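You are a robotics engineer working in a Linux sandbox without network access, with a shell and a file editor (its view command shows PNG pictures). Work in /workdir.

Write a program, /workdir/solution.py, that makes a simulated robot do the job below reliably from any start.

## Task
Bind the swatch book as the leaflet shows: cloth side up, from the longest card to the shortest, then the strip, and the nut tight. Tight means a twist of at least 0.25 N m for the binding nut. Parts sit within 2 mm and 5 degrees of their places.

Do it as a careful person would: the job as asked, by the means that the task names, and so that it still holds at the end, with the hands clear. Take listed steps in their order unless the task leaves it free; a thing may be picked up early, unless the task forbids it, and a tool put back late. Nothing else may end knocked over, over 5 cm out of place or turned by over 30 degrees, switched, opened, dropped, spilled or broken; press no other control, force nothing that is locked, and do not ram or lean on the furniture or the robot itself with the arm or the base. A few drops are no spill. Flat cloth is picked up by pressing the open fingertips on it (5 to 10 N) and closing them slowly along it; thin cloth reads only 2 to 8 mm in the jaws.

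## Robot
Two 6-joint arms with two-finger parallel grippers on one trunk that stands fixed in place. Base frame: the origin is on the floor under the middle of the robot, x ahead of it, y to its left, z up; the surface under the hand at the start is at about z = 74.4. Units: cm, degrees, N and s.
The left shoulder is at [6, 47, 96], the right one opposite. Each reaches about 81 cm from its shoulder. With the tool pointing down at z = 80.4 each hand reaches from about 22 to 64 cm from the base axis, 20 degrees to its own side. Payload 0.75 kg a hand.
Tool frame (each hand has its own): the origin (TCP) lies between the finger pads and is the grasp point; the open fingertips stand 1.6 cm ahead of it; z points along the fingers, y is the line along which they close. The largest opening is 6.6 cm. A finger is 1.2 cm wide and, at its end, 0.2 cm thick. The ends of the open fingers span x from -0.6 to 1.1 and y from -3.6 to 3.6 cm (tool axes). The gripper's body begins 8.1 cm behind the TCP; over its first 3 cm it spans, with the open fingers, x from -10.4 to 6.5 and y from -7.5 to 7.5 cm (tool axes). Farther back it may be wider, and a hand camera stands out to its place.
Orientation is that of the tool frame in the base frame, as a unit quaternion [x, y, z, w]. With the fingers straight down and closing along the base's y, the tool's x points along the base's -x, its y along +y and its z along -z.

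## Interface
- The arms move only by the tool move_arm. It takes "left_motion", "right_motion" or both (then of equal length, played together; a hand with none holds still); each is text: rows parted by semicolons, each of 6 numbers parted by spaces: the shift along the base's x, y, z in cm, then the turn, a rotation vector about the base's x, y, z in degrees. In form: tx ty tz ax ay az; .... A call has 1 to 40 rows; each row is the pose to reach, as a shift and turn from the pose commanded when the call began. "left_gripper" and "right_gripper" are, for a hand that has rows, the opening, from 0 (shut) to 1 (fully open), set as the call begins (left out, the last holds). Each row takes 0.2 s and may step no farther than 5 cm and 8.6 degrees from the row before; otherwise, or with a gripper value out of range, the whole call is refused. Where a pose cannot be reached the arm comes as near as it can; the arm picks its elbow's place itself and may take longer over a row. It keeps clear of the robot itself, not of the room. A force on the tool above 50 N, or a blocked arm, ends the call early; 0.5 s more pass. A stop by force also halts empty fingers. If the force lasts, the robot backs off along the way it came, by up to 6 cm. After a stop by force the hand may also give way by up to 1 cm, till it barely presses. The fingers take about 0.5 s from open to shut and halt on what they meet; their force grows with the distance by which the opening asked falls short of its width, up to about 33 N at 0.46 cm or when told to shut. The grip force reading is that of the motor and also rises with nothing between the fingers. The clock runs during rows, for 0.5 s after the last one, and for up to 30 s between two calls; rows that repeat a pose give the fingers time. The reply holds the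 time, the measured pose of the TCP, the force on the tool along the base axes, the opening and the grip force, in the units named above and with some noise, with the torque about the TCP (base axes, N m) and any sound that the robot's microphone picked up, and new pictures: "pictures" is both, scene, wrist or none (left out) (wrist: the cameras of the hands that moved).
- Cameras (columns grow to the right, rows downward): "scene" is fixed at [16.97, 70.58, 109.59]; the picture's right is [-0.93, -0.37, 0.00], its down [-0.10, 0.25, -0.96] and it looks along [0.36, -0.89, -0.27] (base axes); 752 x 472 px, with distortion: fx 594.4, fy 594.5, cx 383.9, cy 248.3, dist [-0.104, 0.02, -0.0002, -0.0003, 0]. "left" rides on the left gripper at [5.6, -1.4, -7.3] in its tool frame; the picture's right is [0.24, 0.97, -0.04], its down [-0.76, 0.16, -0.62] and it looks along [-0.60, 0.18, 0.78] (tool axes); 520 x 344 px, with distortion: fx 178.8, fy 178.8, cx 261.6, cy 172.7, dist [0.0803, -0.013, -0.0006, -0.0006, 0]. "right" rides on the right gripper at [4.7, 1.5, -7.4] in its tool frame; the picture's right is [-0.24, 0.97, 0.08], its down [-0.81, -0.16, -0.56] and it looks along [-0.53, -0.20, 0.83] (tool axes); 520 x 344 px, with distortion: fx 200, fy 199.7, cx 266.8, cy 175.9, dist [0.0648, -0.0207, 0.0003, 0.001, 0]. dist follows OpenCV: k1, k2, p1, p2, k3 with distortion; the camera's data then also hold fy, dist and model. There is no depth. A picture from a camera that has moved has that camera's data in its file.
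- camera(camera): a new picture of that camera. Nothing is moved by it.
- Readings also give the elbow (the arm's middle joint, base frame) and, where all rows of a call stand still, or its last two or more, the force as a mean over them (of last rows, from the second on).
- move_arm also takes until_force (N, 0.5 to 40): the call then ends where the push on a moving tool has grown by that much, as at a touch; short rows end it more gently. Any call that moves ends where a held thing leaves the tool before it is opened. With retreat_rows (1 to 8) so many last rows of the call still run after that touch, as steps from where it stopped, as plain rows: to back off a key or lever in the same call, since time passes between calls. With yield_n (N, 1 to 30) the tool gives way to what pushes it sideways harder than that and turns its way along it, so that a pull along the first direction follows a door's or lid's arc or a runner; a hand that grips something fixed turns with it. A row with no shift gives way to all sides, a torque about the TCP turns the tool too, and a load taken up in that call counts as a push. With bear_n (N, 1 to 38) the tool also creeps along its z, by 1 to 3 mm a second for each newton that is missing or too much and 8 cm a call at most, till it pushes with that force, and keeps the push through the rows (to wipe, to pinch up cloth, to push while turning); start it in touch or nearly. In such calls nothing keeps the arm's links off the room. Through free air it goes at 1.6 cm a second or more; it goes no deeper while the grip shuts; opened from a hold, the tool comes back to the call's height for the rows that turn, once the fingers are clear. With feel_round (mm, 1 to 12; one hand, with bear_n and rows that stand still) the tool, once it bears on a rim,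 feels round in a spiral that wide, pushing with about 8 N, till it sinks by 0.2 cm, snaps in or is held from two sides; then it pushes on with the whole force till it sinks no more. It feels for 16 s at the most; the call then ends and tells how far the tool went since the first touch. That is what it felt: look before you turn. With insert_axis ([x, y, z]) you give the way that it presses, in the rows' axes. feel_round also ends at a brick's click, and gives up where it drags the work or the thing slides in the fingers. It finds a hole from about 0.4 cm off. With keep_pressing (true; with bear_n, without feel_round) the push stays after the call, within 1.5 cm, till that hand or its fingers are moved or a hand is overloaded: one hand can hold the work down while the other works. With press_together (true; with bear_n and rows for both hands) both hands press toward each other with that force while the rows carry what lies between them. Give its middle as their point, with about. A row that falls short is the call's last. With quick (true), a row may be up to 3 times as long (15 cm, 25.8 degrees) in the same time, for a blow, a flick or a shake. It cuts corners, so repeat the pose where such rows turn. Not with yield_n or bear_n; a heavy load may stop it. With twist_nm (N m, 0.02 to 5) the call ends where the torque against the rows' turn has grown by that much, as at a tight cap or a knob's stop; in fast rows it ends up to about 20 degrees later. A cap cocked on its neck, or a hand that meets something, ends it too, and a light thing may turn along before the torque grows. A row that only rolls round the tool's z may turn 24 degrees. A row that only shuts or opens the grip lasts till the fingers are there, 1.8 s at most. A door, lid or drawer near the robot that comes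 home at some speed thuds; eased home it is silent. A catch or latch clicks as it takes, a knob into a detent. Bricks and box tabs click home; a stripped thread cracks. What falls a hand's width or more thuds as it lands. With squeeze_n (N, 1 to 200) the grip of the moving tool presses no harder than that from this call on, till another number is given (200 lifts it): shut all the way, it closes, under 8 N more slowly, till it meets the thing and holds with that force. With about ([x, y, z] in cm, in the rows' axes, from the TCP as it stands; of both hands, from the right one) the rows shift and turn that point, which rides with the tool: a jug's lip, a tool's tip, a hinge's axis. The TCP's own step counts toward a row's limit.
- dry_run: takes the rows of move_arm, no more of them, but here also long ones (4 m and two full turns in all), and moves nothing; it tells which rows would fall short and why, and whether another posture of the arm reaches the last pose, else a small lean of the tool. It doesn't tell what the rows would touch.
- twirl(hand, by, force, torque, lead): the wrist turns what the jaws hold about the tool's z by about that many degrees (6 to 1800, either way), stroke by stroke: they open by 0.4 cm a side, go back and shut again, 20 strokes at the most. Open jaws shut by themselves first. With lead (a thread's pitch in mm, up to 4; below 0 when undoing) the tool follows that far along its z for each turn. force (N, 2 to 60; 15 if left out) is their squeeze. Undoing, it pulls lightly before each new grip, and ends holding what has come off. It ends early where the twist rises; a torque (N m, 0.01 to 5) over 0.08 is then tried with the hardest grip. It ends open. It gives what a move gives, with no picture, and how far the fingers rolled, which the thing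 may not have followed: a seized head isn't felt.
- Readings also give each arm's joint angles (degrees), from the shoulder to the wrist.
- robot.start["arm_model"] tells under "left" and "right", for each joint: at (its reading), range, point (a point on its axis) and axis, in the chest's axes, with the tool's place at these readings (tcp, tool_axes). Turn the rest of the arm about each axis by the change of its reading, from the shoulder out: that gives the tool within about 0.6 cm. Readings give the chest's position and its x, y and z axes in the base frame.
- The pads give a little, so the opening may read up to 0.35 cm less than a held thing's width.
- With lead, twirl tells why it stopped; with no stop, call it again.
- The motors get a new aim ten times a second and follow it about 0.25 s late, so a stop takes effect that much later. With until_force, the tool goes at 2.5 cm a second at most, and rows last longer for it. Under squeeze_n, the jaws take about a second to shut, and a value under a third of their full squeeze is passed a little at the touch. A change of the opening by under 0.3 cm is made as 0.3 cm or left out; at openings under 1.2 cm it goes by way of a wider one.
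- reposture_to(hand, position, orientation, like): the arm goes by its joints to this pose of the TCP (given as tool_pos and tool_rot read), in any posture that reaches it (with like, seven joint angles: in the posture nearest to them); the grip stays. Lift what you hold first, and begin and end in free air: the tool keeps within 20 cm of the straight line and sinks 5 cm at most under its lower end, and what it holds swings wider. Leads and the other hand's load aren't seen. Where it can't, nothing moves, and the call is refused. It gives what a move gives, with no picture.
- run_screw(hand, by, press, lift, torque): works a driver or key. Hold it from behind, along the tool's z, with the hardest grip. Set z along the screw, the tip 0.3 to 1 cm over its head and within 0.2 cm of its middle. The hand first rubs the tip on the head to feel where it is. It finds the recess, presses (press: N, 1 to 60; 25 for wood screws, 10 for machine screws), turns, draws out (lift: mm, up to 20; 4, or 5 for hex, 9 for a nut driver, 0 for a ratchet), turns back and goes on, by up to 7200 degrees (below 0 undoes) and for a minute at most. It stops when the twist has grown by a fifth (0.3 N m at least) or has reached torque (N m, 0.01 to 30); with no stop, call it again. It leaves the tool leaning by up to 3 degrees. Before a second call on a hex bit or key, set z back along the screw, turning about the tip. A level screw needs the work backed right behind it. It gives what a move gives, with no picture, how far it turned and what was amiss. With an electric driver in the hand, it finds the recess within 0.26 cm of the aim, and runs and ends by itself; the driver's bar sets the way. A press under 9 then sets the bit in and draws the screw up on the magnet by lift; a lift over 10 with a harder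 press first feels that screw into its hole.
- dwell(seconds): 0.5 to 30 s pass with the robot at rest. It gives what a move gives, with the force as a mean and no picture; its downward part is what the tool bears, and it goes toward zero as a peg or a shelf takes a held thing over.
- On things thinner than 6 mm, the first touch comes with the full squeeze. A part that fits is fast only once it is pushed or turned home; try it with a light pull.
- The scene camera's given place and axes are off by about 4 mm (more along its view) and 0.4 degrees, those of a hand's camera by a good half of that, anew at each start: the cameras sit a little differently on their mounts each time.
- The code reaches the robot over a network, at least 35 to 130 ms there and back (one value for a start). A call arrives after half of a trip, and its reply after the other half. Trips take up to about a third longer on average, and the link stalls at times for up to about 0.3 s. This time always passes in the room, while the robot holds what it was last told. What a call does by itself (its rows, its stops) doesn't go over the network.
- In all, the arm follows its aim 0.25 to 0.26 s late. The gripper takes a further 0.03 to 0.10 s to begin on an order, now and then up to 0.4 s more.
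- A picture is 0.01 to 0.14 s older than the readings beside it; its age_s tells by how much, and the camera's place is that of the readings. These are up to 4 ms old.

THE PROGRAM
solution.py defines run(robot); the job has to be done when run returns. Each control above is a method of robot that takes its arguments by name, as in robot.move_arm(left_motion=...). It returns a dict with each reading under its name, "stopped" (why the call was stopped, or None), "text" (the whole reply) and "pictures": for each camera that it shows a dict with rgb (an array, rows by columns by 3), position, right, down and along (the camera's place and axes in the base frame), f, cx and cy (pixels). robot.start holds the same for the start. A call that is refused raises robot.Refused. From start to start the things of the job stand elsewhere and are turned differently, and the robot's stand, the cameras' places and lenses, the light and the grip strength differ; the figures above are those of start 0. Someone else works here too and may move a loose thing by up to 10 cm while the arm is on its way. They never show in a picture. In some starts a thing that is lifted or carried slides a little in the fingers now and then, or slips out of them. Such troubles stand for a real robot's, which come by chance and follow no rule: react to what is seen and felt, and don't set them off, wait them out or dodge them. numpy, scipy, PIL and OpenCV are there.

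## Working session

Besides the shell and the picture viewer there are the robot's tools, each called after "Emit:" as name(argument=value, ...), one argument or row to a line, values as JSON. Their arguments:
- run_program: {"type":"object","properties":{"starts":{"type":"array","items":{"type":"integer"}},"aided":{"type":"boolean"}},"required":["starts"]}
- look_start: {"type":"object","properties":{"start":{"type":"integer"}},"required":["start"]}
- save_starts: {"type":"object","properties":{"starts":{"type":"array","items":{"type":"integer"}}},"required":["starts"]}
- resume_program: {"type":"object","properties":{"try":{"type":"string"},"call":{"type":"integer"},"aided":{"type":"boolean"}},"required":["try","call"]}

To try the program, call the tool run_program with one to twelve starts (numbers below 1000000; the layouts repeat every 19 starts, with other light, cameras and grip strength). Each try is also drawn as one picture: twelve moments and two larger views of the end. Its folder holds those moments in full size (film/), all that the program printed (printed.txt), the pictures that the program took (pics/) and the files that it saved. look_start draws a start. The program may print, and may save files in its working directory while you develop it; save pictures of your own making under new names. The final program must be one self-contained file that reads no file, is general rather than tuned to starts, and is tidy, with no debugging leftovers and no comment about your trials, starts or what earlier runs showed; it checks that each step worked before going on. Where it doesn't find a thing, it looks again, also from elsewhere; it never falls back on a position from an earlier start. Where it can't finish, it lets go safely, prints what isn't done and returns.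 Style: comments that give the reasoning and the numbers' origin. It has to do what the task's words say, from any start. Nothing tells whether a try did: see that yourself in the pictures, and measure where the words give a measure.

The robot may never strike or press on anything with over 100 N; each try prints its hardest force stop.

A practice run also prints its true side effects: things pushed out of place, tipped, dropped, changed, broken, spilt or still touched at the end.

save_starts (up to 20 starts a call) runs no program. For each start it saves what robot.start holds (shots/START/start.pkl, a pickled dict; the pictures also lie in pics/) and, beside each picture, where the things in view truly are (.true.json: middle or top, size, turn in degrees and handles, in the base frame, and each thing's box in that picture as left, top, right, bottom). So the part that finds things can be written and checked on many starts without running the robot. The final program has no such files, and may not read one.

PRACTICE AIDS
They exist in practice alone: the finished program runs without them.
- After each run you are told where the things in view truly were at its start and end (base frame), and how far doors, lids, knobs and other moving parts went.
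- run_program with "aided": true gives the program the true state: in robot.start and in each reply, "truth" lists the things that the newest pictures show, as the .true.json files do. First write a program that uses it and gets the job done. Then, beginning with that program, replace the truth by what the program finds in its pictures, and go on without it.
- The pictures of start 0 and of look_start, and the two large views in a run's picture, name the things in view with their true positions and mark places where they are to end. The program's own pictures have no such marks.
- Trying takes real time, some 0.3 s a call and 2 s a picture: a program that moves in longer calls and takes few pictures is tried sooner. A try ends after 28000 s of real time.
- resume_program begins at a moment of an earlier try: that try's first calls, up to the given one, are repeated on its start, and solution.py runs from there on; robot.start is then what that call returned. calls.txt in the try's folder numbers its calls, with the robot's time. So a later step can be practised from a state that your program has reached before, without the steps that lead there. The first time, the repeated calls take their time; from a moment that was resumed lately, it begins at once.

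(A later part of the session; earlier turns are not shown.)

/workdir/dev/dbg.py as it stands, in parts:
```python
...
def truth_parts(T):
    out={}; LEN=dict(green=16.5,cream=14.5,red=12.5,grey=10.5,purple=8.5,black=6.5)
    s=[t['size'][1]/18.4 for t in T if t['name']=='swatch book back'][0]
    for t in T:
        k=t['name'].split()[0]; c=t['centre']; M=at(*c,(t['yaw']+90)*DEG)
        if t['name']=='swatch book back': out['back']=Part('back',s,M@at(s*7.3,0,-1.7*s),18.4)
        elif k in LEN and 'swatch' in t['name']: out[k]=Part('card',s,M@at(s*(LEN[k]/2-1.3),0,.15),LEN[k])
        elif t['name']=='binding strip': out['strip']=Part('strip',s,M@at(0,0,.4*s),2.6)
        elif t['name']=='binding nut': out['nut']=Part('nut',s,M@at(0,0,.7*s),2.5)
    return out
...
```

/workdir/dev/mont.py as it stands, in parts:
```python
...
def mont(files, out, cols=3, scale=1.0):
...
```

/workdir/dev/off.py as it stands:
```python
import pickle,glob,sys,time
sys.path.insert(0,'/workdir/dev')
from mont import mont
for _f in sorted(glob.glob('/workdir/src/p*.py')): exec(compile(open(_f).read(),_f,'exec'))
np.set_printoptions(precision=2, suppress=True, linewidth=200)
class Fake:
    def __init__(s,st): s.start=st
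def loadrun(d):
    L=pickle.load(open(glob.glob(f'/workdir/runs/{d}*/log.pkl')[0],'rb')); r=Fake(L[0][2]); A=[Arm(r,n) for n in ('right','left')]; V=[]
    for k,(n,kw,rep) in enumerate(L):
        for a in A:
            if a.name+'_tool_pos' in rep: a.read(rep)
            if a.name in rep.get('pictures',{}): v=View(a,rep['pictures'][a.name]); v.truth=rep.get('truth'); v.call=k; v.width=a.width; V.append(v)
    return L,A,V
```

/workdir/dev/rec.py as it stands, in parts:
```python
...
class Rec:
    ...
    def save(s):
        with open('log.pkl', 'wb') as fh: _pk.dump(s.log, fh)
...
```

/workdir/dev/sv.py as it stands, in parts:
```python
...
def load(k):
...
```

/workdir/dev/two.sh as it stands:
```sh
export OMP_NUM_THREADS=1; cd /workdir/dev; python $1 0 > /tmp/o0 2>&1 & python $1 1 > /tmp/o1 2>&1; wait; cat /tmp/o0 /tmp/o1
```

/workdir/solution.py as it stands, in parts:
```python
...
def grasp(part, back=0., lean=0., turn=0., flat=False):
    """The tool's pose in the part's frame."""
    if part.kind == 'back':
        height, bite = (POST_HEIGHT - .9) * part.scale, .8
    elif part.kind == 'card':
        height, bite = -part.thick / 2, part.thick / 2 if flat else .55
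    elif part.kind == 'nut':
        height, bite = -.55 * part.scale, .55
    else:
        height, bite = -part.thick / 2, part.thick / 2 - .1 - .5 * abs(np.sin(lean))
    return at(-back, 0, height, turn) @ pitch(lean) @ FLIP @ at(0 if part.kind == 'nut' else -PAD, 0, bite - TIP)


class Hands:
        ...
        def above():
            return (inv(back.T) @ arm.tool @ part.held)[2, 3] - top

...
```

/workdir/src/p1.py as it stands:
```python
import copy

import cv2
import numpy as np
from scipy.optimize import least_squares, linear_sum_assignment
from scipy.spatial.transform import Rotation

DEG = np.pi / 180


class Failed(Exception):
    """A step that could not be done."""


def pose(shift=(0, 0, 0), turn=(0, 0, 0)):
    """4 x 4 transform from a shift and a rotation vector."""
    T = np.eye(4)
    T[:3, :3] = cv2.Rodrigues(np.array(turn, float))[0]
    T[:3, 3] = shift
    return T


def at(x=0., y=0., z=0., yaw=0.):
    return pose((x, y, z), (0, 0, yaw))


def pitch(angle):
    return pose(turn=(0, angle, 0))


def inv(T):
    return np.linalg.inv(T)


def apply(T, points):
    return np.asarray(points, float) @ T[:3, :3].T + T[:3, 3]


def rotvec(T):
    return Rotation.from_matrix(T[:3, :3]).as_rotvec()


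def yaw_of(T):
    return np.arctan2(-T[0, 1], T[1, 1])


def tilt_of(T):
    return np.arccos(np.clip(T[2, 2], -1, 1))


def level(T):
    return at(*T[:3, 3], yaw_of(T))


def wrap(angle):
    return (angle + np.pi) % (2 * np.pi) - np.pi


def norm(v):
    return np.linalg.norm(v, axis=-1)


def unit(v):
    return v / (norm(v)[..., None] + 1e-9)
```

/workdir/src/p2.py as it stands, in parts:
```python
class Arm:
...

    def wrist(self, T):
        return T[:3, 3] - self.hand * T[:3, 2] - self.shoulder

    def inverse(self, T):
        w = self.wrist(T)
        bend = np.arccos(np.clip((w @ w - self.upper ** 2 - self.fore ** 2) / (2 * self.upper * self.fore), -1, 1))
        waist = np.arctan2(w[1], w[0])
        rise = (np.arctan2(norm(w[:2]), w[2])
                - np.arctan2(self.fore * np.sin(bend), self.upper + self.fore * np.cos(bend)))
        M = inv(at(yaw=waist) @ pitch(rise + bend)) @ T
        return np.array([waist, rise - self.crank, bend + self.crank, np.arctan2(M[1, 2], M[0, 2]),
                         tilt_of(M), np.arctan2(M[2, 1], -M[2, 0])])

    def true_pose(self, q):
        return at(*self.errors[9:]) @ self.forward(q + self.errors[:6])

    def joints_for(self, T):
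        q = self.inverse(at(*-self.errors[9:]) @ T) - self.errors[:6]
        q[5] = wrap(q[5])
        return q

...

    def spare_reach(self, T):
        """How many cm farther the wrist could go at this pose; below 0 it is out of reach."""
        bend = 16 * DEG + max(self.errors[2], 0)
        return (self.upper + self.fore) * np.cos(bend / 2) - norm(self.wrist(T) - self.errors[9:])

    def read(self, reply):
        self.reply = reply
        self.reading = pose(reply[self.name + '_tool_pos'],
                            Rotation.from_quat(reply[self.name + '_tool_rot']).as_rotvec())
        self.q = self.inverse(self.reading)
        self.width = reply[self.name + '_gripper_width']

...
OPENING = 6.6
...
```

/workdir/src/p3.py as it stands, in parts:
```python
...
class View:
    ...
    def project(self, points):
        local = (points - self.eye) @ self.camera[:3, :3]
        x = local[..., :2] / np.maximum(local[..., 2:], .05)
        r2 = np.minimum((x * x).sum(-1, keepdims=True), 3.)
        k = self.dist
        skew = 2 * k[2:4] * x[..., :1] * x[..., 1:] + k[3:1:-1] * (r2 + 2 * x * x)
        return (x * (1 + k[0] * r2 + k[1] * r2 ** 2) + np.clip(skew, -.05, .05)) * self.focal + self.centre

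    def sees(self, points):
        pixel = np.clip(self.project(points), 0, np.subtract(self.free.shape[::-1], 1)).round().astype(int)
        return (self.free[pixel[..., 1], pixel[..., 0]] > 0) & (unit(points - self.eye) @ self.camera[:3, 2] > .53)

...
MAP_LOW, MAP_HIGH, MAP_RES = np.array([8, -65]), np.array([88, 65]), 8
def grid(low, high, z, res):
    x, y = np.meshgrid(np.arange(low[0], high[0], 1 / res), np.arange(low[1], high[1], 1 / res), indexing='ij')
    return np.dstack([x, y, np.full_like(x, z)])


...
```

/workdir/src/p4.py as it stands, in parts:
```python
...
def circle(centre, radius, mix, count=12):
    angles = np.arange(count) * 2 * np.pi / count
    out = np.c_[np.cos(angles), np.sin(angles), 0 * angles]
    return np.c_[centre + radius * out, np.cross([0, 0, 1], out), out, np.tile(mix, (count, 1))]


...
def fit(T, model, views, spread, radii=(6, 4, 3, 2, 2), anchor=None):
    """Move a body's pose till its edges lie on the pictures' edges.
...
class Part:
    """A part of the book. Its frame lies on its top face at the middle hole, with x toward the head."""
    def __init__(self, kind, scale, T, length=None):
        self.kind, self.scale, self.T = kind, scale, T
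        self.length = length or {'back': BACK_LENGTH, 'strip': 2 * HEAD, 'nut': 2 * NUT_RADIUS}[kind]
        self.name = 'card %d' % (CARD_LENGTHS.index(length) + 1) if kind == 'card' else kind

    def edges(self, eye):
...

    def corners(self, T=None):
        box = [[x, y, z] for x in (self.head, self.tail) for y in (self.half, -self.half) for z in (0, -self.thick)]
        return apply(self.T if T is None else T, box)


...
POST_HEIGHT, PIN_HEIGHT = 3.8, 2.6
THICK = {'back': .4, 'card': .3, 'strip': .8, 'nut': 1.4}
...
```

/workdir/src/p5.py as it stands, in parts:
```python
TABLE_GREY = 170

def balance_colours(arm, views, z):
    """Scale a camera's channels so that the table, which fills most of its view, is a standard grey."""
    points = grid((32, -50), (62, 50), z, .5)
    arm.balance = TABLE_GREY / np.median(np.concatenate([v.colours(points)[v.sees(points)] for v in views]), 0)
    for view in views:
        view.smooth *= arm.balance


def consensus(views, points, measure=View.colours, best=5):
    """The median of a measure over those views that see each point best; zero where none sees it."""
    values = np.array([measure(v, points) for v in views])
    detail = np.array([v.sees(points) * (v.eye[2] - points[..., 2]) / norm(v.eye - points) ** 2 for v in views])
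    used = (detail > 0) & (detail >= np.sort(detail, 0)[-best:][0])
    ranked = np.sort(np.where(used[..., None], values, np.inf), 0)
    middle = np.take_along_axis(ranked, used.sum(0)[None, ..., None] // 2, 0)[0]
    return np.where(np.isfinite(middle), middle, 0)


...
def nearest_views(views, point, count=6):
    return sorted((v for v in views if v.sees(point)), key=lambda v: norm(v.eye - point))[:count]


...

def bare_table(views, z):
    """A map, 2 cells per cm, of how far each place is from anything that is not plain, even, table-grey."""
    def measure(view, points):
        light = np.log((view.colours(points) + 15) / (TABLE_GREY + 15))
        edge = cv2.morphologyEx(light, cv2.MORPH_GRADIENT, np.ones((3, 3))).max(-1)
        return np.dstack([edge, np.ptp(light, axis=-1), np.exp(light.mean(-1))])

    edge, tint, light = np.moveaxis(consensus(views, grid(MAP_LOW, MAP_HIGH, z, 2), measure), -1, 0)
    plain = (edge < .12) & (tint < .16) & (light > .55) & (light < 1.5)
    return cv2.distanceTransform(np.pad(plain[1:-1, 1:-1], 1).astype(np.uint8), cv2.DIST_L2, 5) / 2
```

View /workdir/v/a.png

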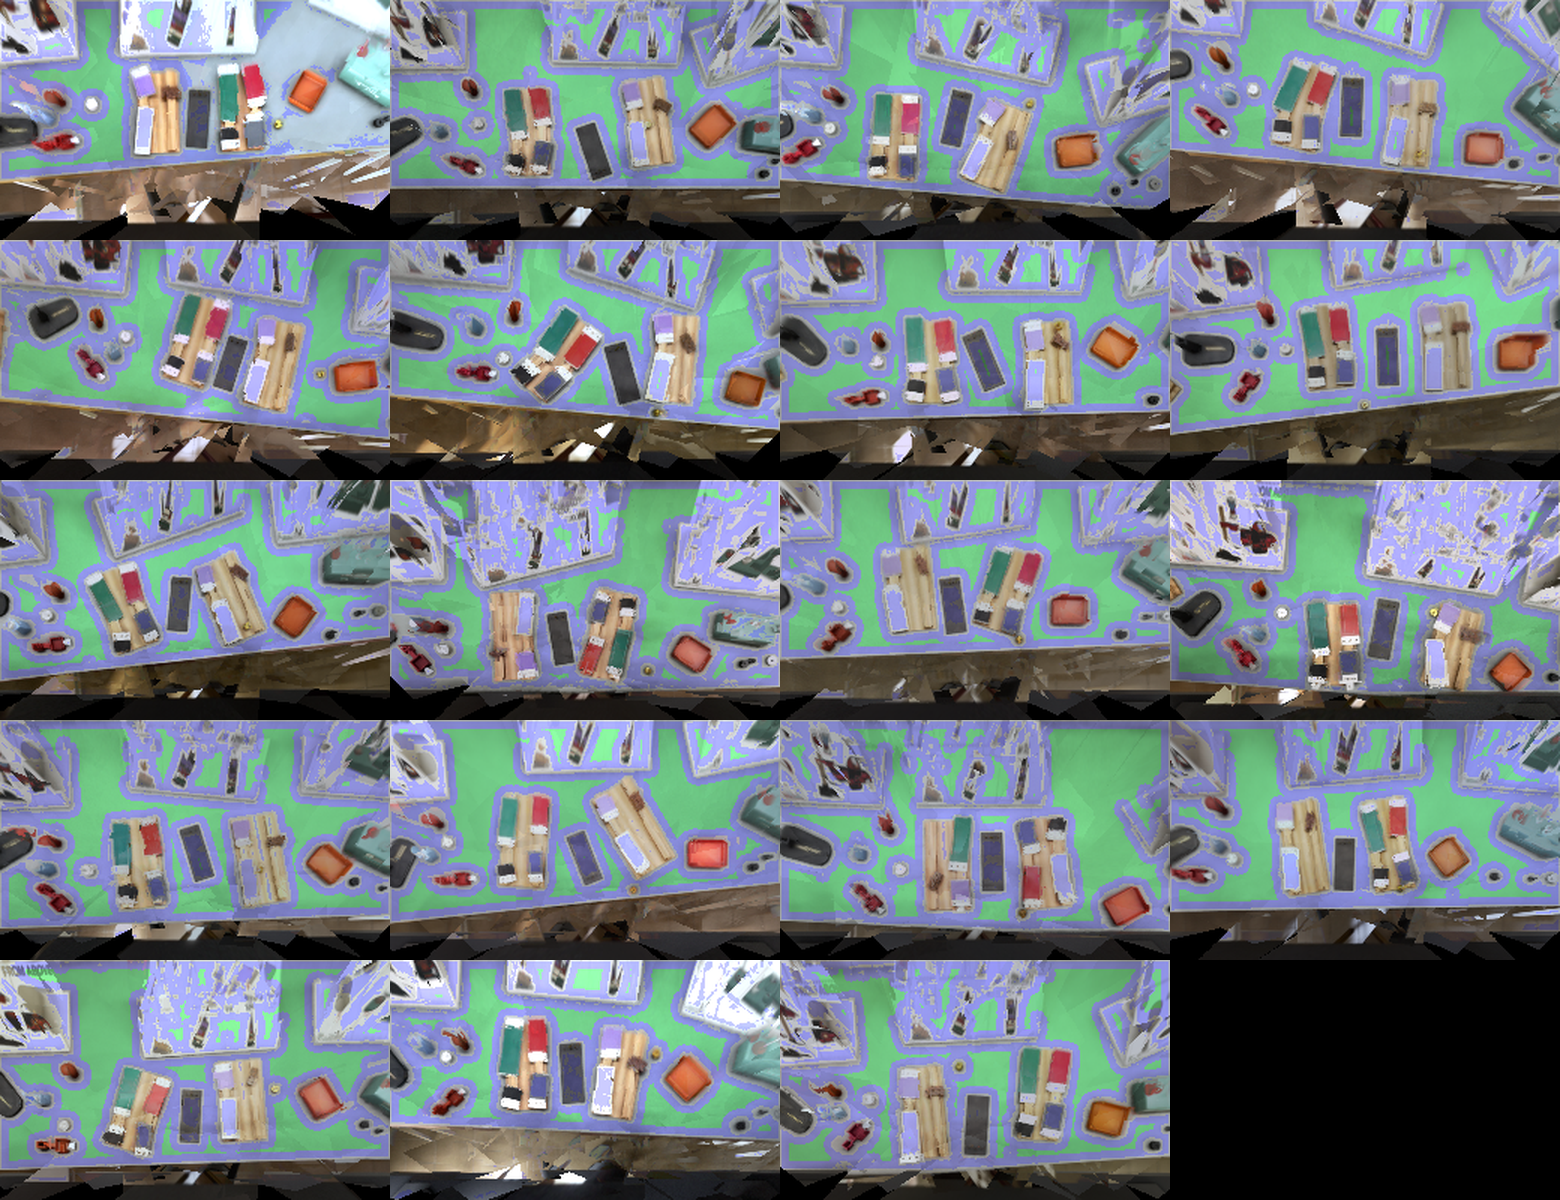

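```bash
cd /workdir && python - <<'E'
s=open('src/p5.py').read()
a=s.index('def balance_colours'); b=s.index('def consensus')
s=s[:a]+'''def unevenness(colours):
    return cv2.morphologyEx(np.log(colours + 15), cv2.MORPH_GRADIENT, np.ones((3, 3))).max(-1)


def balance_colours(arm, views, z):
    """Scale a camera's channels so that the table, most of what is plain in its view, is a standard grey."""
    points = grid((36, -50), (62, 50), z, 1)
    samples = [v.colours(points)[v.sees(points) & (unevenness(v.colours(points)) < .06)] for v in views]
    arm.balance = TABLE_GREY / np.median(np.concatenate(samples), 0)
    for view in views:
        view.smooth *= arm.balance


'''+s[b:]
a=s.index('def bare_table')
s=s[:a]+'''def plain_grey(views, z):
    """A map, 2 cells per cm, of where the level z looks as even and as grey as the table."""
    def measure(view, points):
        colours = view.colours(points)
        return np.dstack([unevenness(colours), np.ptp(np.log(colours + 15), axis=-1), colours.mean(-1) / TABLE_GREY])

    edge, tint, light = np.moveaxis(consensus(views, grid(MAP_LOW, MAP_HIGH, z, 2), measure), -1, 0)
    return ((edge < .14) & (tint < .18) & (light > .5) & (light < 1.5)).astype(np.uint8)
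'''
open('src/p5.py','w').write(s)
E
cat > dev/a19.py <<'E'
from sv import *
from scipy.spatial import cKDTree
for k in range(int(sys.argv[1]),19,2):
    A,V,T,P=load(k); z=np.median(P[:,2]); t0=time.time()
    for a in A: balance_colours(a,[v for v in V if v.arm is a],z-2)
    parts={n:Part(*p) for n,p in pickle.load(open('/workdir/v/found_%d.pkl'%k,'rb')).items()}
    back=parts['back']; tz=back.T[2,3]-back.thick
    out=[]
    for n,p in sorted(parts.items()):
        T2,_,sh,_=fit(p.T,p.edges,nearest_views(V,p.T[:3,3]),[.3,.3,.3,.3,.3,.1,1e-5],(4,3,2,2,2,2)); out.append('%.0f'%(tilt_of(T2)/DEG))
    print(k,out,'nut z %.2f'%(parts['nut'].T[2,3]-parts['nut'].thick-tz),[a.balance for a in A])
    D=plain_grey(V,tz); np.save('/workdir/v/plain_%d.npy'%k,D); im=np.clip(consensus(V,grid(MAP_LOW,MAP_HIGH,tz,2)),0,255); np.save('/workdir/v/top_%d.npy'%k,im.astype(np.uint8))
    im[D>0]=im[D>0]*[.7,1.1,.7]
    Q=P[P[:,2]>tz+3.5]; n=cKDTree(Q).query_ball_point(Q,2.,return_length=True)
    for q,m in zip(Q,n):
        i,j=((q[:2]-MAP_LOW)*2).astype(int)
        if 0<=i<im.shape[0] and 0<=j<im.shape[1]: im[i:i+2,j:j+2]=(255,0,0) if m>=6 else (0,0,255)
    np.save('/tmp/b%d.npy'%k,np.clip(im,0,255).astype(np.uint8)[::-1,::-1])
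E
time sh dev/two.sh a19.py; cd dev; python -c "
import numpy as np; from mont import mont
mont([np.load('/tmp/b%d.npy'%k) for k in range(19)],'/workdir/v/a.png',4,1.5)"
```

```text
0 ['0', '2', '1', '1', '2', '2', '1', '0', '2'] nut z -0.19 [array([1.07, 1.15, 1.28], dtype=float32), array([1.31, 1.27, 1.44], dtype=float32)]
2 ['0', '2', '1', '1', '1', '1', '1', '3', '1'] nut z 0.00 [array([1.02, 1.08, 1.06], dtype=float32), array([1.07, 1.  , 1.02], dtype=float32)]
4 ['1', '1', '1', '2', '1', '1', '2', '2', '0'] nut z 0.08 [array([0.94, 0.88, 1.03], dtype=float32), array([0.96, 0.92, 1.06], dtype=float32)]
6 ['0', '0', '1', '0', '1', '2', '1', '2', '1'] nut z 1.49 [array([0.88, 0.89, 0.88], dtype=float32), array([0.88, 0.84, 0.95], dtype=float32)]
8 ['0', '1', '1', '1', '1', '0', '1', '1', '2'] nut z 0.49 [array([0.86, 0.87, 0.94], dtype=float32), array([0.93, 0.89, 0.99], dtype=float32)]
10 ['1', '2', '2', '1', '1', '2', '3', '7', '1'] nut z 0.04 [array([0.78, 0.75, 0.75], dtype=float32), array([0.78, 0.81, 0.8 ], dtype=float32)]
12 ['1', '3', '1', '1', '1', '0', '1', '3', '2'] nut z 0.46 [array([0.68, 0.74, 0.75], dtype=float32), array([0.84, 0.82, 0.84], dtype=float32)]
14 ['1', '0', '2', '1', '0', '1', '2', '1', '1'] nut z -0.16 [array([0.73, 0.76, 0.79], dtype=float32), array([0.81, 0.76, 0.8 ], dtype=float32)]
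16 ['1', '1', '1', '1', '1', '2', '1', '4', '4'] nut z 0.01 [array([0.92, 0.92, 0.9 ], dtype=float32), array([0.88, 0.93, 0.97], dtype=float32)]
18 ['1', '0', '1', '1', '2', '2', '1', '2', '1'] nut z -0.08 [array([0.72, 0.7 , 0.74], dtype=float32), array([0.8 , 0.84, 0.83], dtype=float32)]
1 ['0', '1', '1', '1', '0', '2', '1', '4', '1'] nut z 0.39 [array([0.79, 0.85, 1.  ], dtype=float32), array([0.92, 0.94, 0.91], dtype=float32)]
3 ['1', '2', '1', '1', '1', '2', '1', '3', '3'] nut z 1.77 [array([0.93, 0.95, 0.96], dtype=float32), array([0.89, 0.9 , 0.96], dtype=float32)]
5 ['0', '1', '2', '1', '0', '1', '1', '2', '1'] nut z -0.08 [array([1.02, 0.99, 1.06], dtype=float32), array([0.98, 0.96, 1.05], dtype=float32)]
7 ['0', '1', '2', '1', '2', '2', '2', '3', '3'] nut z -0.16 [array([0.69, 0.73, 0.76], dtype=float32), array([0.73, 0.77, 0.8 ], dtype=float32)]
9 ['1', '0', '2', '0', '1', '1', '1', '0', '1'] nut z -0.10 [array([0.94, 0.93, 1.06], dtype=float32), array([0.86, 0.9 , 1.  ], dtype=float32)]
11 ['0', '2', '1', '0', '0', '1', '1', '3', '0'] nut z -0.07 [array([1.39, 1.3 , 1.48], dtype=float32), array([1.08, 1.14, 1.22], dtype=float32)]
13 ['0', '2', '1', '1', '1', '1', '2', '1', '3'] nut z 0.02 [array([1.  , 0.93, 0.96], dtype=float32), array([0.86, 0.88, 0.85], dtype=float32)]
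15 ['0', '1', '2', '1', '1', '2', '0', '1', '3'] nut z 0.54 [array([0.83, 0.78, 0.82], dtype=float32), array([0.79, 0.87, 0.86], dtype=float32)]
17 ['1', '2', '0', '0', '1', '1', '2', '1', '0'] nut z 0.19 [array([1.44, 1.57, 1.5 ], dtype=float32), array([1.19, 1.04, 1.02], dtype=float32)]
real	0m10.928s
user	0m19.466s
sys	0m0.535s
```

View /workdir/v/a.png

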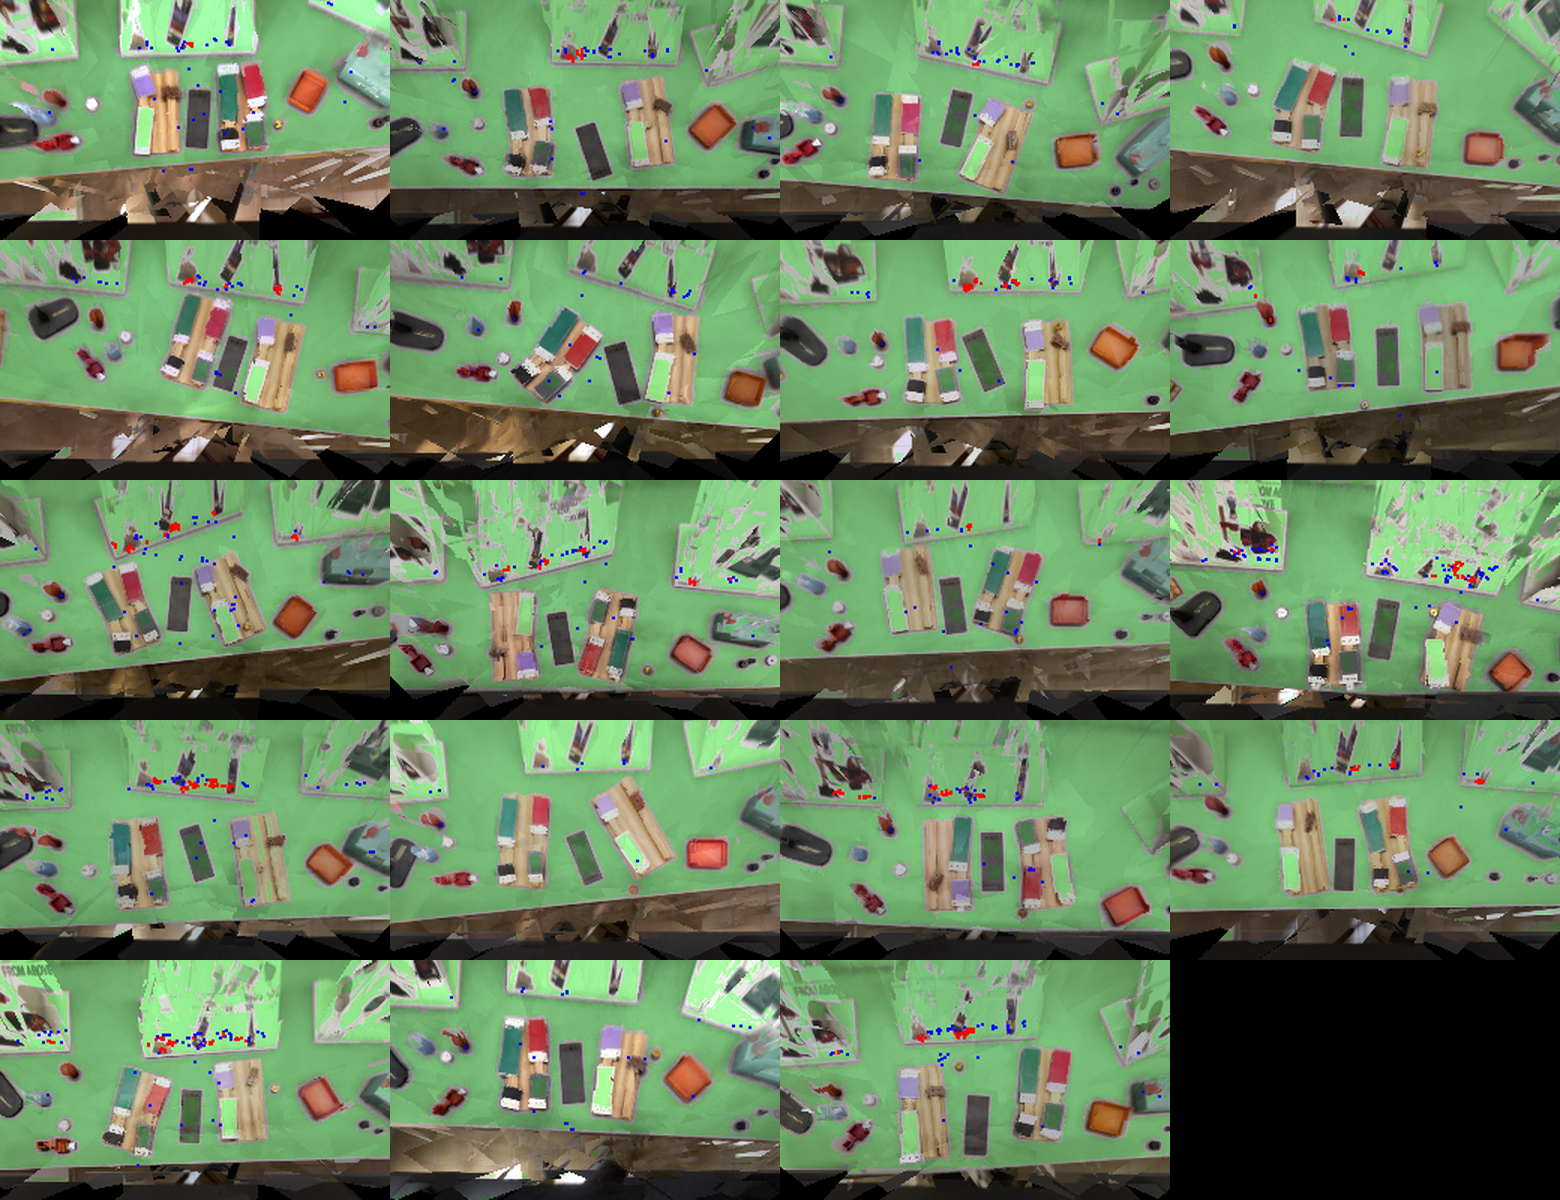

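```bash
cd /workdir/dev && cat > a20.py <<'E'
from sv import *
k=11;A,V,T,P=load(k)
print([t for t in load.things if t['name']=='binding nut'], T['back'].T[2,3]-T['back'].thick)
parts={n:Part(*p) for n,p in pickle.load(open('/workdir/v/found_%d.pkl'%k,'rb')).items()}
p=parts['nut']; print(p.T[:3,3],parts['back'].T[:3,3]-T['back'].T[:3,3]); ims=[]
for v in nearest_views(V,p.T[:3,3],8):
    c=v.project(p.T[:3,3]); im=cv2.resize(cv2.getRectSubPix(v.rgb,(60,60),tuple(c)),None,fx=5,fy=5,interpolation=cv2.INTER_CUBIC)
    for u in v.project(apply(p.T,p.edges(apply(inv(p.T),v.eye))[:,:3])): cv2.circle(im,tuple(((u-c+30)*5).astype(int).tolist()),1,(0,255,0))
    ims.append(im)
mont(ims,'/workdir/v/a.png',4)
E
python a20.py
```

```text
[{'name': 'binding nut', 'centre': [43.6, -23.2, 73.7], 'size': [2.6, 2.6, 1.5], 'yaw': -110.0, 'tilt': 0, 'foot_top_z': [73.0, 74.5]}] 72.99728260869566
[ 43.43 -23.13  74.43] [-0.12  0.15  0.03]
```

View /workdir/v/a.png

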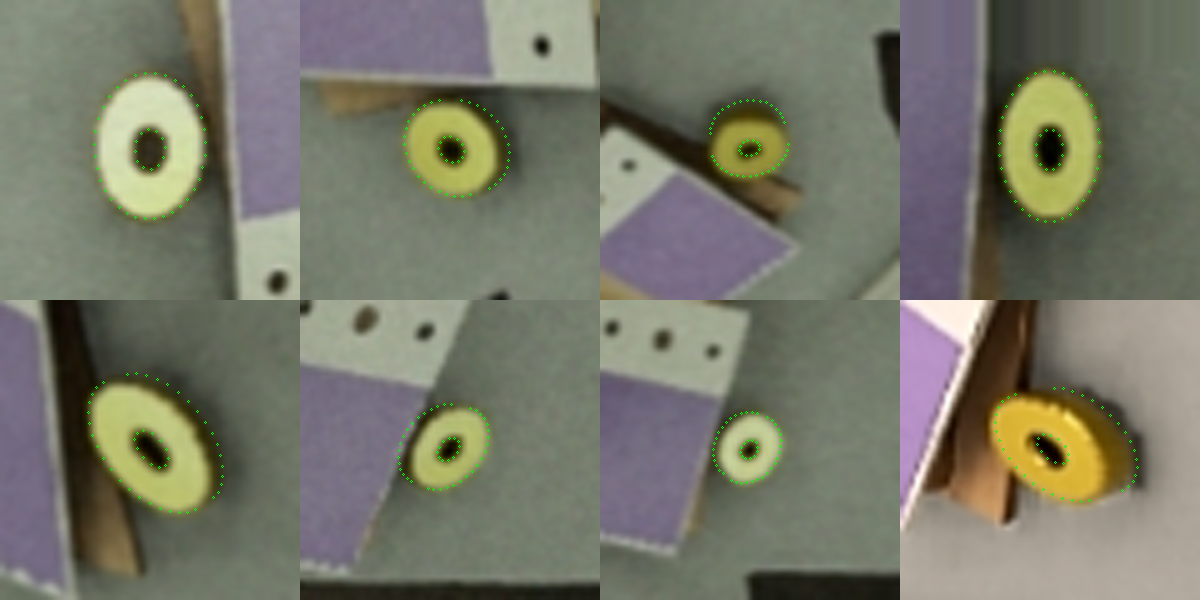

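```bash
cd /workdir && mv src/p6.py dev/p6_old.py && python - <<'E'
s=open('src/p2.py').read()
a=s.index('    def wrist(self'); b=s.index('    def true_pose')
s=s[:a]+'''    def wrist(self, T):
        return T[..., :3, 3] - self.hand * T[..., :3, 2] - self.shoulder

    def inverse(self, T):
        w = self.wrist(T).reshape(-1, 3)
        bend = np.arccos(np.clip((norm(w) ** 2 - self.upper ** 2 - self.fore ** 2) / (2 * self.upper * self.fore), -1, 1))
        waist = np.arctan2(w[:, 1], w[:, 0])
        rise = (np.arctan2(norm(w[:, :2]), w[:, 2])
                - np.arctan2(self.fore * np.sin(bend), self.upper + self.fore * np.cos(bend)))
        M = Rotation.from_euler('ZY', np.c_[waist, rise + bend]).inv().as_matrix() @ T.reshape(-1, 4, 4)[:, :3, :3]
        q = np.c_[waist, rise - self.crank, bend + self.crank, np.arctan2(M[:, 1, 2], M[:, 0, 2]),
                  tilt_of(M), np.arctan2(M[:, 2, 1], -M[:, 2, 0])]
        return q.reshape(*T.shape[:-2], 6)

'''+s[b:]
s=s.replace("        q[5] = wrap(q[5])","        q[..., 5] = wrap(q[..., 5])")
a=s.index('    def spare_reach'); b=s.index('    def read(')
s=s[:a]+'''    def strain(self, T):
        """A cost of true poses: 0 with room to spare, about 3 at the end of the reach or of a joint, steep beyond."""
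        # Fully stretched, the arm can't be steered along its length, so 14 degrees of bend are kept.
        reach = (self.upper + self.fore) * np.cos((14 * DEG + max(self.errors[2], 0)) / 2)
        spare = reach - norm(self.wrist(T) - self.errors[9:])
        q = self.joints_for(T)
        play = np.minimum(q - self.limits[:, 0], self.limits[:, 1] - q) / DEG / [3, 1.2, 3, 3, 3, 4]
        spare = np.minimum(spare, play.min(-1) - 1)
        return np.maximum(3 - spare, 0) ** 2 / 3 + 50 * np.maximum(-spare, 0)

'''+s[b:]
open('src/p2.py','w').write(s)
s=open('src/p1.py').read()
s=s.replace("np.clip(T[2, 2], -1, 1)","np.clip(T[..., 2, 2], -1, 1)")
s=s.replace("    return np.asarray(points, float) @ T[:3, :3].T + T[:3, 3]","    \"\"\"Transform points. A stack of transforms gives a stack of point sets.\"\"\"\n    shift = T[..., None, :3, 3] if T.ndim > 2 else T[:3, 3]\n    return np.asarray(points, float) @ T[..., :3, :3].swapaxes(-1, -2) + shift")
open('src/p1.py','w').write(s)
s=open('src/p4.py').read()
s=s.replace('''    def corners(self, T=None):''','''    def gap(self, points):
        """How far points lie outside the outline, seen from above."""
        local = apply(inv(level(self.T)), points)
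        return np.max([local[..., 0] - self.head, self.tail - local[..., 0], np.abs(local[..., 1]) - self.half], 0)

    def corners(self, T=None):''')
open('src/p4.py','w').write(s)
s=open('src/p5.py').read()
a=s.index('def plain_grey')
s=s[:a].rstrip()+'\n'
open('src/p5.py','w').write(s)
E
cat > src/p6.py <<'E'


def distances(mask):
    return cv2.distanceTransform(mask.astype(np.uint8), cv2.DIST_L2, 5) / 2


class Table:
    """Maps, 2 cells per cm, of the room on the table and of how high things may stand."""

    def __init__(self, views, parts):
        def measure(view, points):
            colours = view.colours(points)
            return np.dstack([unevenness(colours), np.ptp(np.log(colours + 15), axis=-1), colours.mean(-1) / TABLE_GREY])

        back = parts['back']
        self.z = back.T[2, 3] - back.thick
        self.points = grid(MAP_LOW, MAP_HIGH, self.z, 2)
        x = self.points[:, 0, 0]
        gaps = np.min([part.gap(self.points) for part in parts.values() if part is not back], 0)
        edge, tint, light = np.moveaxis(consensus(views, self.points, measure), -1, 0)
        bare = (edge < .14) & (tint < .18) & (np.abs(light - 1) < .5) & (gaps > 0) | (back.gap(self.points) < 1.2)
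        # Blank paper looks like table. The leaflets stand beyond the parts, behind their own lower edge.
        far = x > x[(gaps < 3).any(1)].max()
        bare[far] = np.minimum.accumulate(bare[far])
        count, patch = cv2.connectedComponents(bare.astype(np.uint8), connectivity=4)
        bare &= (np.bincount(patch[gaps < 9], minlength=count) > 200)[patch]
        self.room = distances(bare) - distances(~bare)
        # Unknown things may rise as steeply as a leaflet. The rests are low, and before the table is nothing.
        self.heights = np.where(gaps < 4, 2., np.minimum(3 - 2 * self.room, gaps - 2))
        self.heights[bare | ~np.maximum.accumulate(bare)] = 0

    @staticmethod
    def read(values, points):
        cell = np.clip((2 * (points[..., :2] - MAP_LOW)).round().astype(int), 0, np.subtract(values.shape, 1))
        return values[cell[..., 0], cell[..., 1]]

    def clearance(self, part, places, others):
        room = np.min([self.room] + [other.gap(self.points) - 1 for other in others], 0)
        marks = [[x, y, 0] for x in np.linspace(part.tail, part.head, 2 + int(part.length / 2.5))
                 for y in (-part.half, 0, part.half)]
        return self.read(room, apply(places, marks)).min(-1)

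    def places(self, part, others):
        """Poses in which the part can lie on the table: the roomiest of each block of 3 cm, 3 cm and 3 turns."""
        step = 6 if part.kind in ('card', 'back') else 10
        shifts = grid((20, -54), (65, 54), self.z + part.thick, 1).reshape(15, 3, 36, 3, 3).swapaxes(1, 2)
        found = []
        for yaws in np.arange(0, 360, step).reshape(-1, 3):
            T = np.tile([at(yaw=yaw * DEG) for yaw in yaws], (15 * 36, 9, 1, 1, 1))
            T[..., :3, 3] = shifts.reshape(-1, 9, 1, 3)
            T = T.reshape(-1, 27, 4, 4)
            room = self.clearance(part, T, others)
            found.append(T[np.arange(len(T)), room.argmax(1)][room.max(1) > -.6])
        return np.concatenate(found)

    def crowding(self, tools, others):
        """A cost of tool poses for how deep the hand's body would dip into what stands about."""
        heights = self.heights.copy()
        for back in (part for part in others if part.kind == 'back'):
            heights[back.gap(self.points) < .5] = 2
            heights[norm(self.points - back.T[:3, 3]) < 3] = back.thick + POST_HEIGHT * back.scale
        body = apply(tools, HAND)
        return 3 * np.maximum(self.z + self.read(heights, body) + .5 - body[..., 2], 0).max(-1)


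# Outermost points of the hand (tool axes): knuckles, rail, motor block and camera.
HAND = np.array([[x, side * y, z] for side in (1, -1) for x, y, z in (
    (0, 5.5, -2.2), (0, 7.5, -4.3), (-2.5, 7.5, -7), (2.5, 7.5, -7), (-10.4, 2, -8.5), (-7, 2, -8.5), (6.5, 2, -6.5))])
FLIP = pose(turn=(np.pi, 0, 0))
TIP, PAD = 1.6, .3
REGRASP, HOPELESS = 4, 60


def grasp(part, back=0., lean=0., turn=0.):
    """The tool's pose in the part's frame."""
    if part.kind == 'back':
        height, bite = (POST_HEIGHT - .9) * part.scale, .8
    elif part.kind == 'card':
        height, bite = -part.thick / 2, .55
    elif part.kind == 'nut':
        height, bite = -.55 * part.scale, .55 - .5 * abs(np.sin(lean))
    else:
        height, bite = -part.thick / 2, part.thick / 2 - .1 - .5 * abs(np.sin(lean))
    return at(-back, 0, height, turn) @ pitch(lean) @ FLIP @ at(-PAD / 2 if part.kind == 'nut' else -PAD, 0, bite - TIP)


def span(part, G):
    """The part's width between the fingers, and the opening to come down with."""
    if part.kind == 'back':
        return .55 * part.scale, 1.9
    width = 2 * (part.half if abs(G[1, 1]) > .7 else part.head)
    return width, min(width + 1.3, OPENING)


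def tightness(room):
    return np.where(room > -.6, np.maximum(2 - room, 0) ** 2, np.inf)


class Routes:
    """All ways to bring a part somewhere, directly or by laying it on the table and taking it anew.

    Costs are arrays by (place, arm, grasp).
    """

    def __init__(self, part, others, arms, table):
        self.part, self.arms, self.table = part, arms, table
        backs = np.arange(.3, -part.tail - .8, 2.4) if part.kind == 'card' else [0]
        turns = {'card': (0, 180), 'strip': (0, 90, 180, 270), 'nut': range(0, 360, 30),
                 'back': (0, 60, 90, 120, 180, 240, 270, 300)}[part.kind]
        leans = {'back': np.arange(-42, 43, 7), 'nut': np.arange(-30, 31, 10)}.get(part.kind, np.arange(-36, 37, 6))
        back, lean, turn = np.reshape(np.meshgrid(backs, leans, turns), (3, -1))
        self.grasps = np.array([grasp(part, *g) for g in zip(back, lean * DEG, turn * DEG)])
        own = (lean / 20) ** 2
        # On the bare table a leaning finger gets only a corner on a card's edge.
        flat = (lean / 5) ** 2 * (part.kind == 'card')
        # A card is threaded held at its holes, best with the camera ahead of it. The nut is turned upright.
        self.final = {'card': np.where(back > 1, np.inf, turn / 30),
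                      'nut': np.where(lean, np.inf, 0)}.get(part.kind, 0)
        self.first = self.effort(part.T[None], others)[0] + own + self.jostle(others)
        if part.T[2, 3] < table.z + 1.2:
            self.first += flat
        self.places = table.places(part, [other for other in others if other.kind != 'back'])
        self.laying = self.effort(self.places, others)
        self.taking = self.laying + own + flat + REGRASP

    def effort(self, places, others):
        tools = places[:, None] @ self.grasps
        return np.stack([arm.strain(tools) for arm in self.arms], 1) + self.table.crowding(tools, others)[:, None]

    def jostle(self, others):
        """A cost of grasps whose fingers come down close to other parts, or where they were stopped before."""
        tips = np.array([apply(self.part.T @ G, [[x, side * (span(self.part, G)[1] / 2 + .4), TIP]
                                                 for x in (-.5, .8) for side in (1, -1)]) for G in self.grasps])
        gaps = [other.gap(tips) for other in others] + [norm(tips - point) - .6 for point in self.part.snags]
        return 3 * np.clip(.6 - np.array(gaps), 0, 1.5).max(-1).sum(0)

    def best(self, ending, others):
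        """The cheapest route, given the costs of ending by (goal, arm, grasp).

        Returns its cost and its first leg: the arm, the grasp, and the place on the table or else the goal's number.
        """
        room = tightness(self.table.clearance(self.part, self.places, others))
        ahead = direct = ending.min(0) + self.final
        for _ in range(2):
            via = self.laying + (room + (self.taking + ahead).min((1, 2)))[:, None, None]
            ahead = np.minimum(direct, via.min(0))
        a, g = np.unravel_index((self.first + ahead).argmin(), ahead.shape)
        place = self.places[via[:, a, g].argmin()] if ahead[a, g] < direct[a, g] else None
        return (self.first + ahead)[a, g], self.arms[a], self.grasps[g], place, ending[:, a, g].argmin()


def seats(part, back):
    """The part's poses at the tip of the post, in the back's frame."""
    count = {'card': 1, 'strip': 2, 'nut': 12}[part.kind]
    return np.array([at(0, 0, POST_HEIGHT * back.scale + part.thick, 2 * np.pi * i / count) for i in range(count)])


def holds(back, places, helper, turner, table):
    """Poses of the shut fingertips on the tail of the longest card, and their costs by (place, pose)."""
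    options = np.array([at(-14.5 * back.scale, -1.8 * np.sin(yaw), THICK['card'], yaw) @ pitch(-lean * DEG)
                        @ at(yaw=turn) @ FLIP @ at(-PAD, 0, -TIP)
                        for yaw in np.arange(-105, 106, 15) * DEG for lean in (15, 25, 33) for turn in (0, np.pi)])
    tools = places[:, None] @ options
    # Seen from above, the two forearms stay 19 cm apart where they can; 15 is what wrists and hands need.
    shares = np.array([[.7], [.85], [1]])
    mine = helper.shoulder + shares * helper.wrist(tools)[:, :, None]
    other = turner.shoulder + shares * (places[:, None, None, :3, 3] - turner.shoulder)
    apart = norm((mine[:, :, None] - other[:, :, :, None])[..., :2]).min((2, 3))
    return options, (helper.strain(tools) + table.crowding(tools, [])
                     + np.where(apart > 15, np.maximum(19 - apart, 0) ** 2 / 3, np.inf))


def ending_costs(routes, back):
    """Costs of bringing a part onto the post, by (seat, arm, grasp). The nut needs the other hand to hold the book."""
    costs = routes.effort(back.T @ at(z=-1.5) @ seats(routes.part, back), [])
    if routes.part.kind == 'nut':
        for a, turner in enumerate(routes.arms):
            costs[:, a] += holds(back, back.T[None], routes.arms[1 - a], turner, routes.table)[1].min()
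    return costs


def work_place(back, loose, arms, table):
    """Where the back should lie so that the whole job costs least."""
    own = Routes(back, loose, arms, table)
    routes = [Routes(part, [other for other in loose if other is not part], arms, table) for part in loose]
    places = np.r_[back.T[None], own.places]
    upright = places[:, None] @ np.array([at(z=3, yaw=yaw) @ FLIP for yaw in (0, np.pi)])
    strain = np.array([arm.strain(upright).min(1) for arm in arms])
    screwing = np.min([strain[a] + holds(back, places, arms[1 - a], arms[a], table)[1].min(1) for a in (0, 1)], 0)
    room = np.r_[0, tightness(table.clearance(back, own.places, loose))]
    totals = {}
    for k in {0, *np.argsort(screwing + room + np.minimum(strain.max(0), 4))[:30]}:
        moved = Part('back', back.scale, places[k])
        costs = [r.best(ending_costs(r, moved), [moved] + loose[i + 1:])[0] for i, r in enumerate(routes)]
        totals[k] = sum(costs) + room[k] + (k and own.best(own.effort(places[k][None], []), loose)[0] + REGRASP)
    return places[min(totals, key=totals.get)]
E
sed -i "s/        self.kind, self.scale, self.T = kind, scale, T/        self.kind, self.scale, self.T = kind, scale, T\n        self.held, self.snags = None, []/" src/p4.py
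cat > dev/a21.py <<'E'
from sv import *
def desc(T): return '(%.0f,%.0f,%.0f)'%(T[0,3],T[1,3],yaw_of(T)/DEG)
def gd(G): return 'l%.0f t%.0f b%.0f'%((np.pi-tilt_of(G))/DEG*np.sign(-G[2,0]),np.arctan2(G[1,0],G[0,0])/DEG,-(G@at(PAD,0,1))[0,3])
for k in range(int(sys.argv[1]),19,2):
    A,V,T,P=load(k); z=np.median(P[:,2])
    for a in A: balance_colours(a,[v for v in V if v.arm is a],z-2)
    parts={n:Part(*p) for n,p in pickle.load(open('/workdir/v/found_%d.pkl'%k,'rb')).items()}
    for p in parts.values(): p.T=level(p.T)
    t0=time.time(); table=Table(V,parts); back=parts['back']; loose=[parts[n] for n in ['card %d'%i for i in range(1,7)]+['strip','nut']]
    W=work_place(back,loose,A,table); print(k,'book',desc(back.T),'->',desc(W),'room %.1f'%table.clearance(back,W[None],loose)[0],'%.0fs'%(time.time()-t0))
    im=np.load('/workdir/v/top_%d.npy'%k).astype(float); im[table.room>0]*=[.8,1.1,.8]; im[table.heights>6]*=[1.2,.6,.6]; im=cv2.resize(np.clip(im,0,255).astype(np.uint8),None,fx=1.5,fy=1.5)
    def draw(p,c): cv2.polylines(im,[((p.corners()[[0,2,6,4],:2]-MAP_LOW)*3)[:,::-1].astype(np.int32)],True,c); cv2.circle(im,tuple(((p.T[:2,3]-MAP_LOW)*3)[::-1].astype(int).tolist()),2,c,-1)
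    out=[]
    for i,p in enumerate([back]+loose):
        if p is back and np.allclose(W,p.T): draw(p,(0,0,255)); continue
        others=loose if p is back else [back]+loose[i:]; o=p.name[-2:]+':'
        for leg in range(4):
            R=Routes(p,others,A,table); c,a,G,pl,g=R.best(R.effort(W[None],[]) if p is back else ending_costs(R,back),others)
            o+=' [%.0f %s %s]'%(c,a.name[0],gd(G))
            if pl is None: break
            p.T=pl; draw(p,(255,0,0) if p is not back else (0,255,255))
        if p is back: p.T=W; draw(p,(0,0,255))
        out.append(o.replace(' l0','').replace(' l-0','').replace(' t0','').replace(' b0','').replace(' b-0','').replace(' t-0',''))
    print('   ',' '.join(out))
    np.save('/tmp/b%d.npy'%k,im[::-1,::-1])
E
time sh dev/two.sh a21.py; cd dev; python -c "
import numpy as np; from mont import mont
mont([np.load('/tmp/b%d.npy'%k) for k in range(19)],'/workdir/v/a.png',4)"
```

```text
0 book (55,-2,-4) -> (37,-3,-174) room 1.0 8s
    ck: [6 r l-28 t60] [0 r]  1: [4 r b12] [0 r]  2: [0 l l6]  3: [0 r]  4: [0 r]  5: [5 l l-6 b5] [1 l]  6: [0 r] ip: [1 l l-18] ut: [0 r]
2 book (55,4,-13) -> (28,11,174) room 1.7 13s
    ck: [1 l l-21]  1: [0 l]  2: [0 l l-6]  3: [0 l]  4: [0 l]  5: [1 l l24]  6: [0 l] ip: [1 r l-12 t90] ut: [5 r] [0 l]
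4 book (53,-14,-18) -> (33,1,-108) room 1.0 11s
    ck: [0 r t90]  1: [2 l l18]  2: [0 r]  3: [24 r l-36 b8] [0 r]  4: [2 r l-6]  5: [0 r]  6: [0 l] ip: [0 r] ut: [0 r t30]
6 book (55,-0,23) -> (34,-3,180) room 2.5 10s
    ck: [3 r l-28]  1: [0 l]  2: [0 r]  3: [0 l]  4: [0 l]  5: [0 r l-6]  6: [0 l] ip: [0 r] ut: [0 r t60]
8 book (53,4,-5) -> (34,-1,-156) room 2.6 10s
    ck: [1 l l-21]  1: [0 l]  2: [0 r]  3: [0 l]  4: [0 l]  5: [1 r l18]  6: [0 l] ip: [0 r l6 t90] ut: [0 r]
10 book (53,8,8) -> (34,4,-162) room 0.5 10s
    ck: [0 l l-14 t-90]  1: [6 r l-18 b12] [1 r]  2: [0 l]  3: [0 r l6]  4: [0 r l6]  5: [0 l l-6]  6: [1 l l-18] ip: [0 l l-6 t180] ut: [0 r]
12 book (50,1,17) -> (25,0,174) room 2.0 13s
    ck: [1 l l21 t90]  1: [0 l]  2: [0 r]  3: [0 l]  4: [0 l]  5: [0 r]  6: [0 l] ip: [0 r t90] ut: [0 r]
14 book (48,-6,1) -> (26,-6,174) room 2.1 14s
    ck: [0 r l-7]  1: [0 l]  2: [0 r]  3: [0 r]  4: [0 r]  5: [0 r]  6: [0 r] ip: [0 l] ut: [0 r]
16 book (42,1,-3) -> (42,1,-3) room 3.3 13s
     1: [0 l l-6]  2: [0 r l-12]  3: [0 l l-6]  4: [0 l l-6]  5: [0 r l-12]  6: [0 l l-6] ip: [0 r l-6 t90] ut: [3 r]
18 book (25,-0,177) -> (25,-0,177) room 1.5 11s
     1: [0 r]  2: [0 l]  3: [0 r]  4: [0 r]  5: [0 l]  6: [0 r] ip: [0 l] ut: [5 l l-20 t-60] [0 l]
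1 book (30,-5,-161) -> (30,-5,-161) room 2.0 13s
     1: [0 l]  2: [0 r]  3: [0 l]  4: [0 l]  5: [0 r]  6: [0 l] ip: [0 r] ut: [0 r]
3 book (59,4,-2) -> (36,0,-144) room 0.5 11s
    ck: [5 l l-42]  1: [5 l t180 b10] [0 l]  2: [0 r]  3: [2 l l-24]  4: [0 l]  5: [4 r l-6 b5] [0 r]  6: [0 l] ip: [0 r] ut: [0 r]
5 book (51,-11,15) -> (36,0,90) room 1.6 10s
    ck: [0 r]  1: [0 l]  2: [0 r]  3: [4 l l6 t180 b10] [0 l]  4: [4 l t180] [0 l]  5: [0 r]  6: [3 l l-6] ip: [0 r] ut: [5 r l10 t120] [0 l]
7 book (56,-8,2) -> (39,0,90) room 0.5 10s
    ck: [1 r l-21]  1: [4 l b10] [0 l]  2: [0 r]  3: [5 l l-18 b10] [0 l]  4: [1 l]  5: [0 r]  6: [0 l l6] ip: [0 r t180] ut: [0 l]
9 book (42,9,9) -> (22,7,-174) room 1.0 11s
    ck: [0 l]  1: [0 r]  2: [0 l]  3: [0 r]  4: [0 r l-6]  5: [0 l]  6: [0 r] ip: [0 l] ut: [0 r]
11 book (45,-8,-10) -> (22,-7,168) room 2.2 12s
    ck: [0 r]  1: [0 l]  2: [0 r]  3: [0 l]  4: [0 r]  5: [0 r]  6: [0 l] ip: [0 r] ut: [0 r]
13 book (35,-3,-159) -> (35,-3,-159) room 5.1 14s
     1: [0 l]  2: [0 r]  3: [0 l]  4: [0 l]  5: [1 r l12]  6: [0 l] ip: [0 r l12 t90] ut: [0 r]
15 book (46,6,-2) -> (29,2,-174) room 0.8 13s
    ck: [0 l]  1: [4 r b12] [0 r]  2: [0 l]  3: [1 r l-18]  4: [0 r]  5: [0 l]  6: [0 r] ip: [0 l] ut: [0 r]
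17 book (58,5,3) -> (35,2,-162) room 0.4 9s
    ck: [4 l l-35]  1: [1 l l-18]  2: [0 r l6]  3: [0 l l6]  4: [0 l]  5: [1 r l18]  6: [0 l] ip: [0 r] ut: [0 r]
real	3m24.206s
user	5m59.102s
sys	0m21.330s
```

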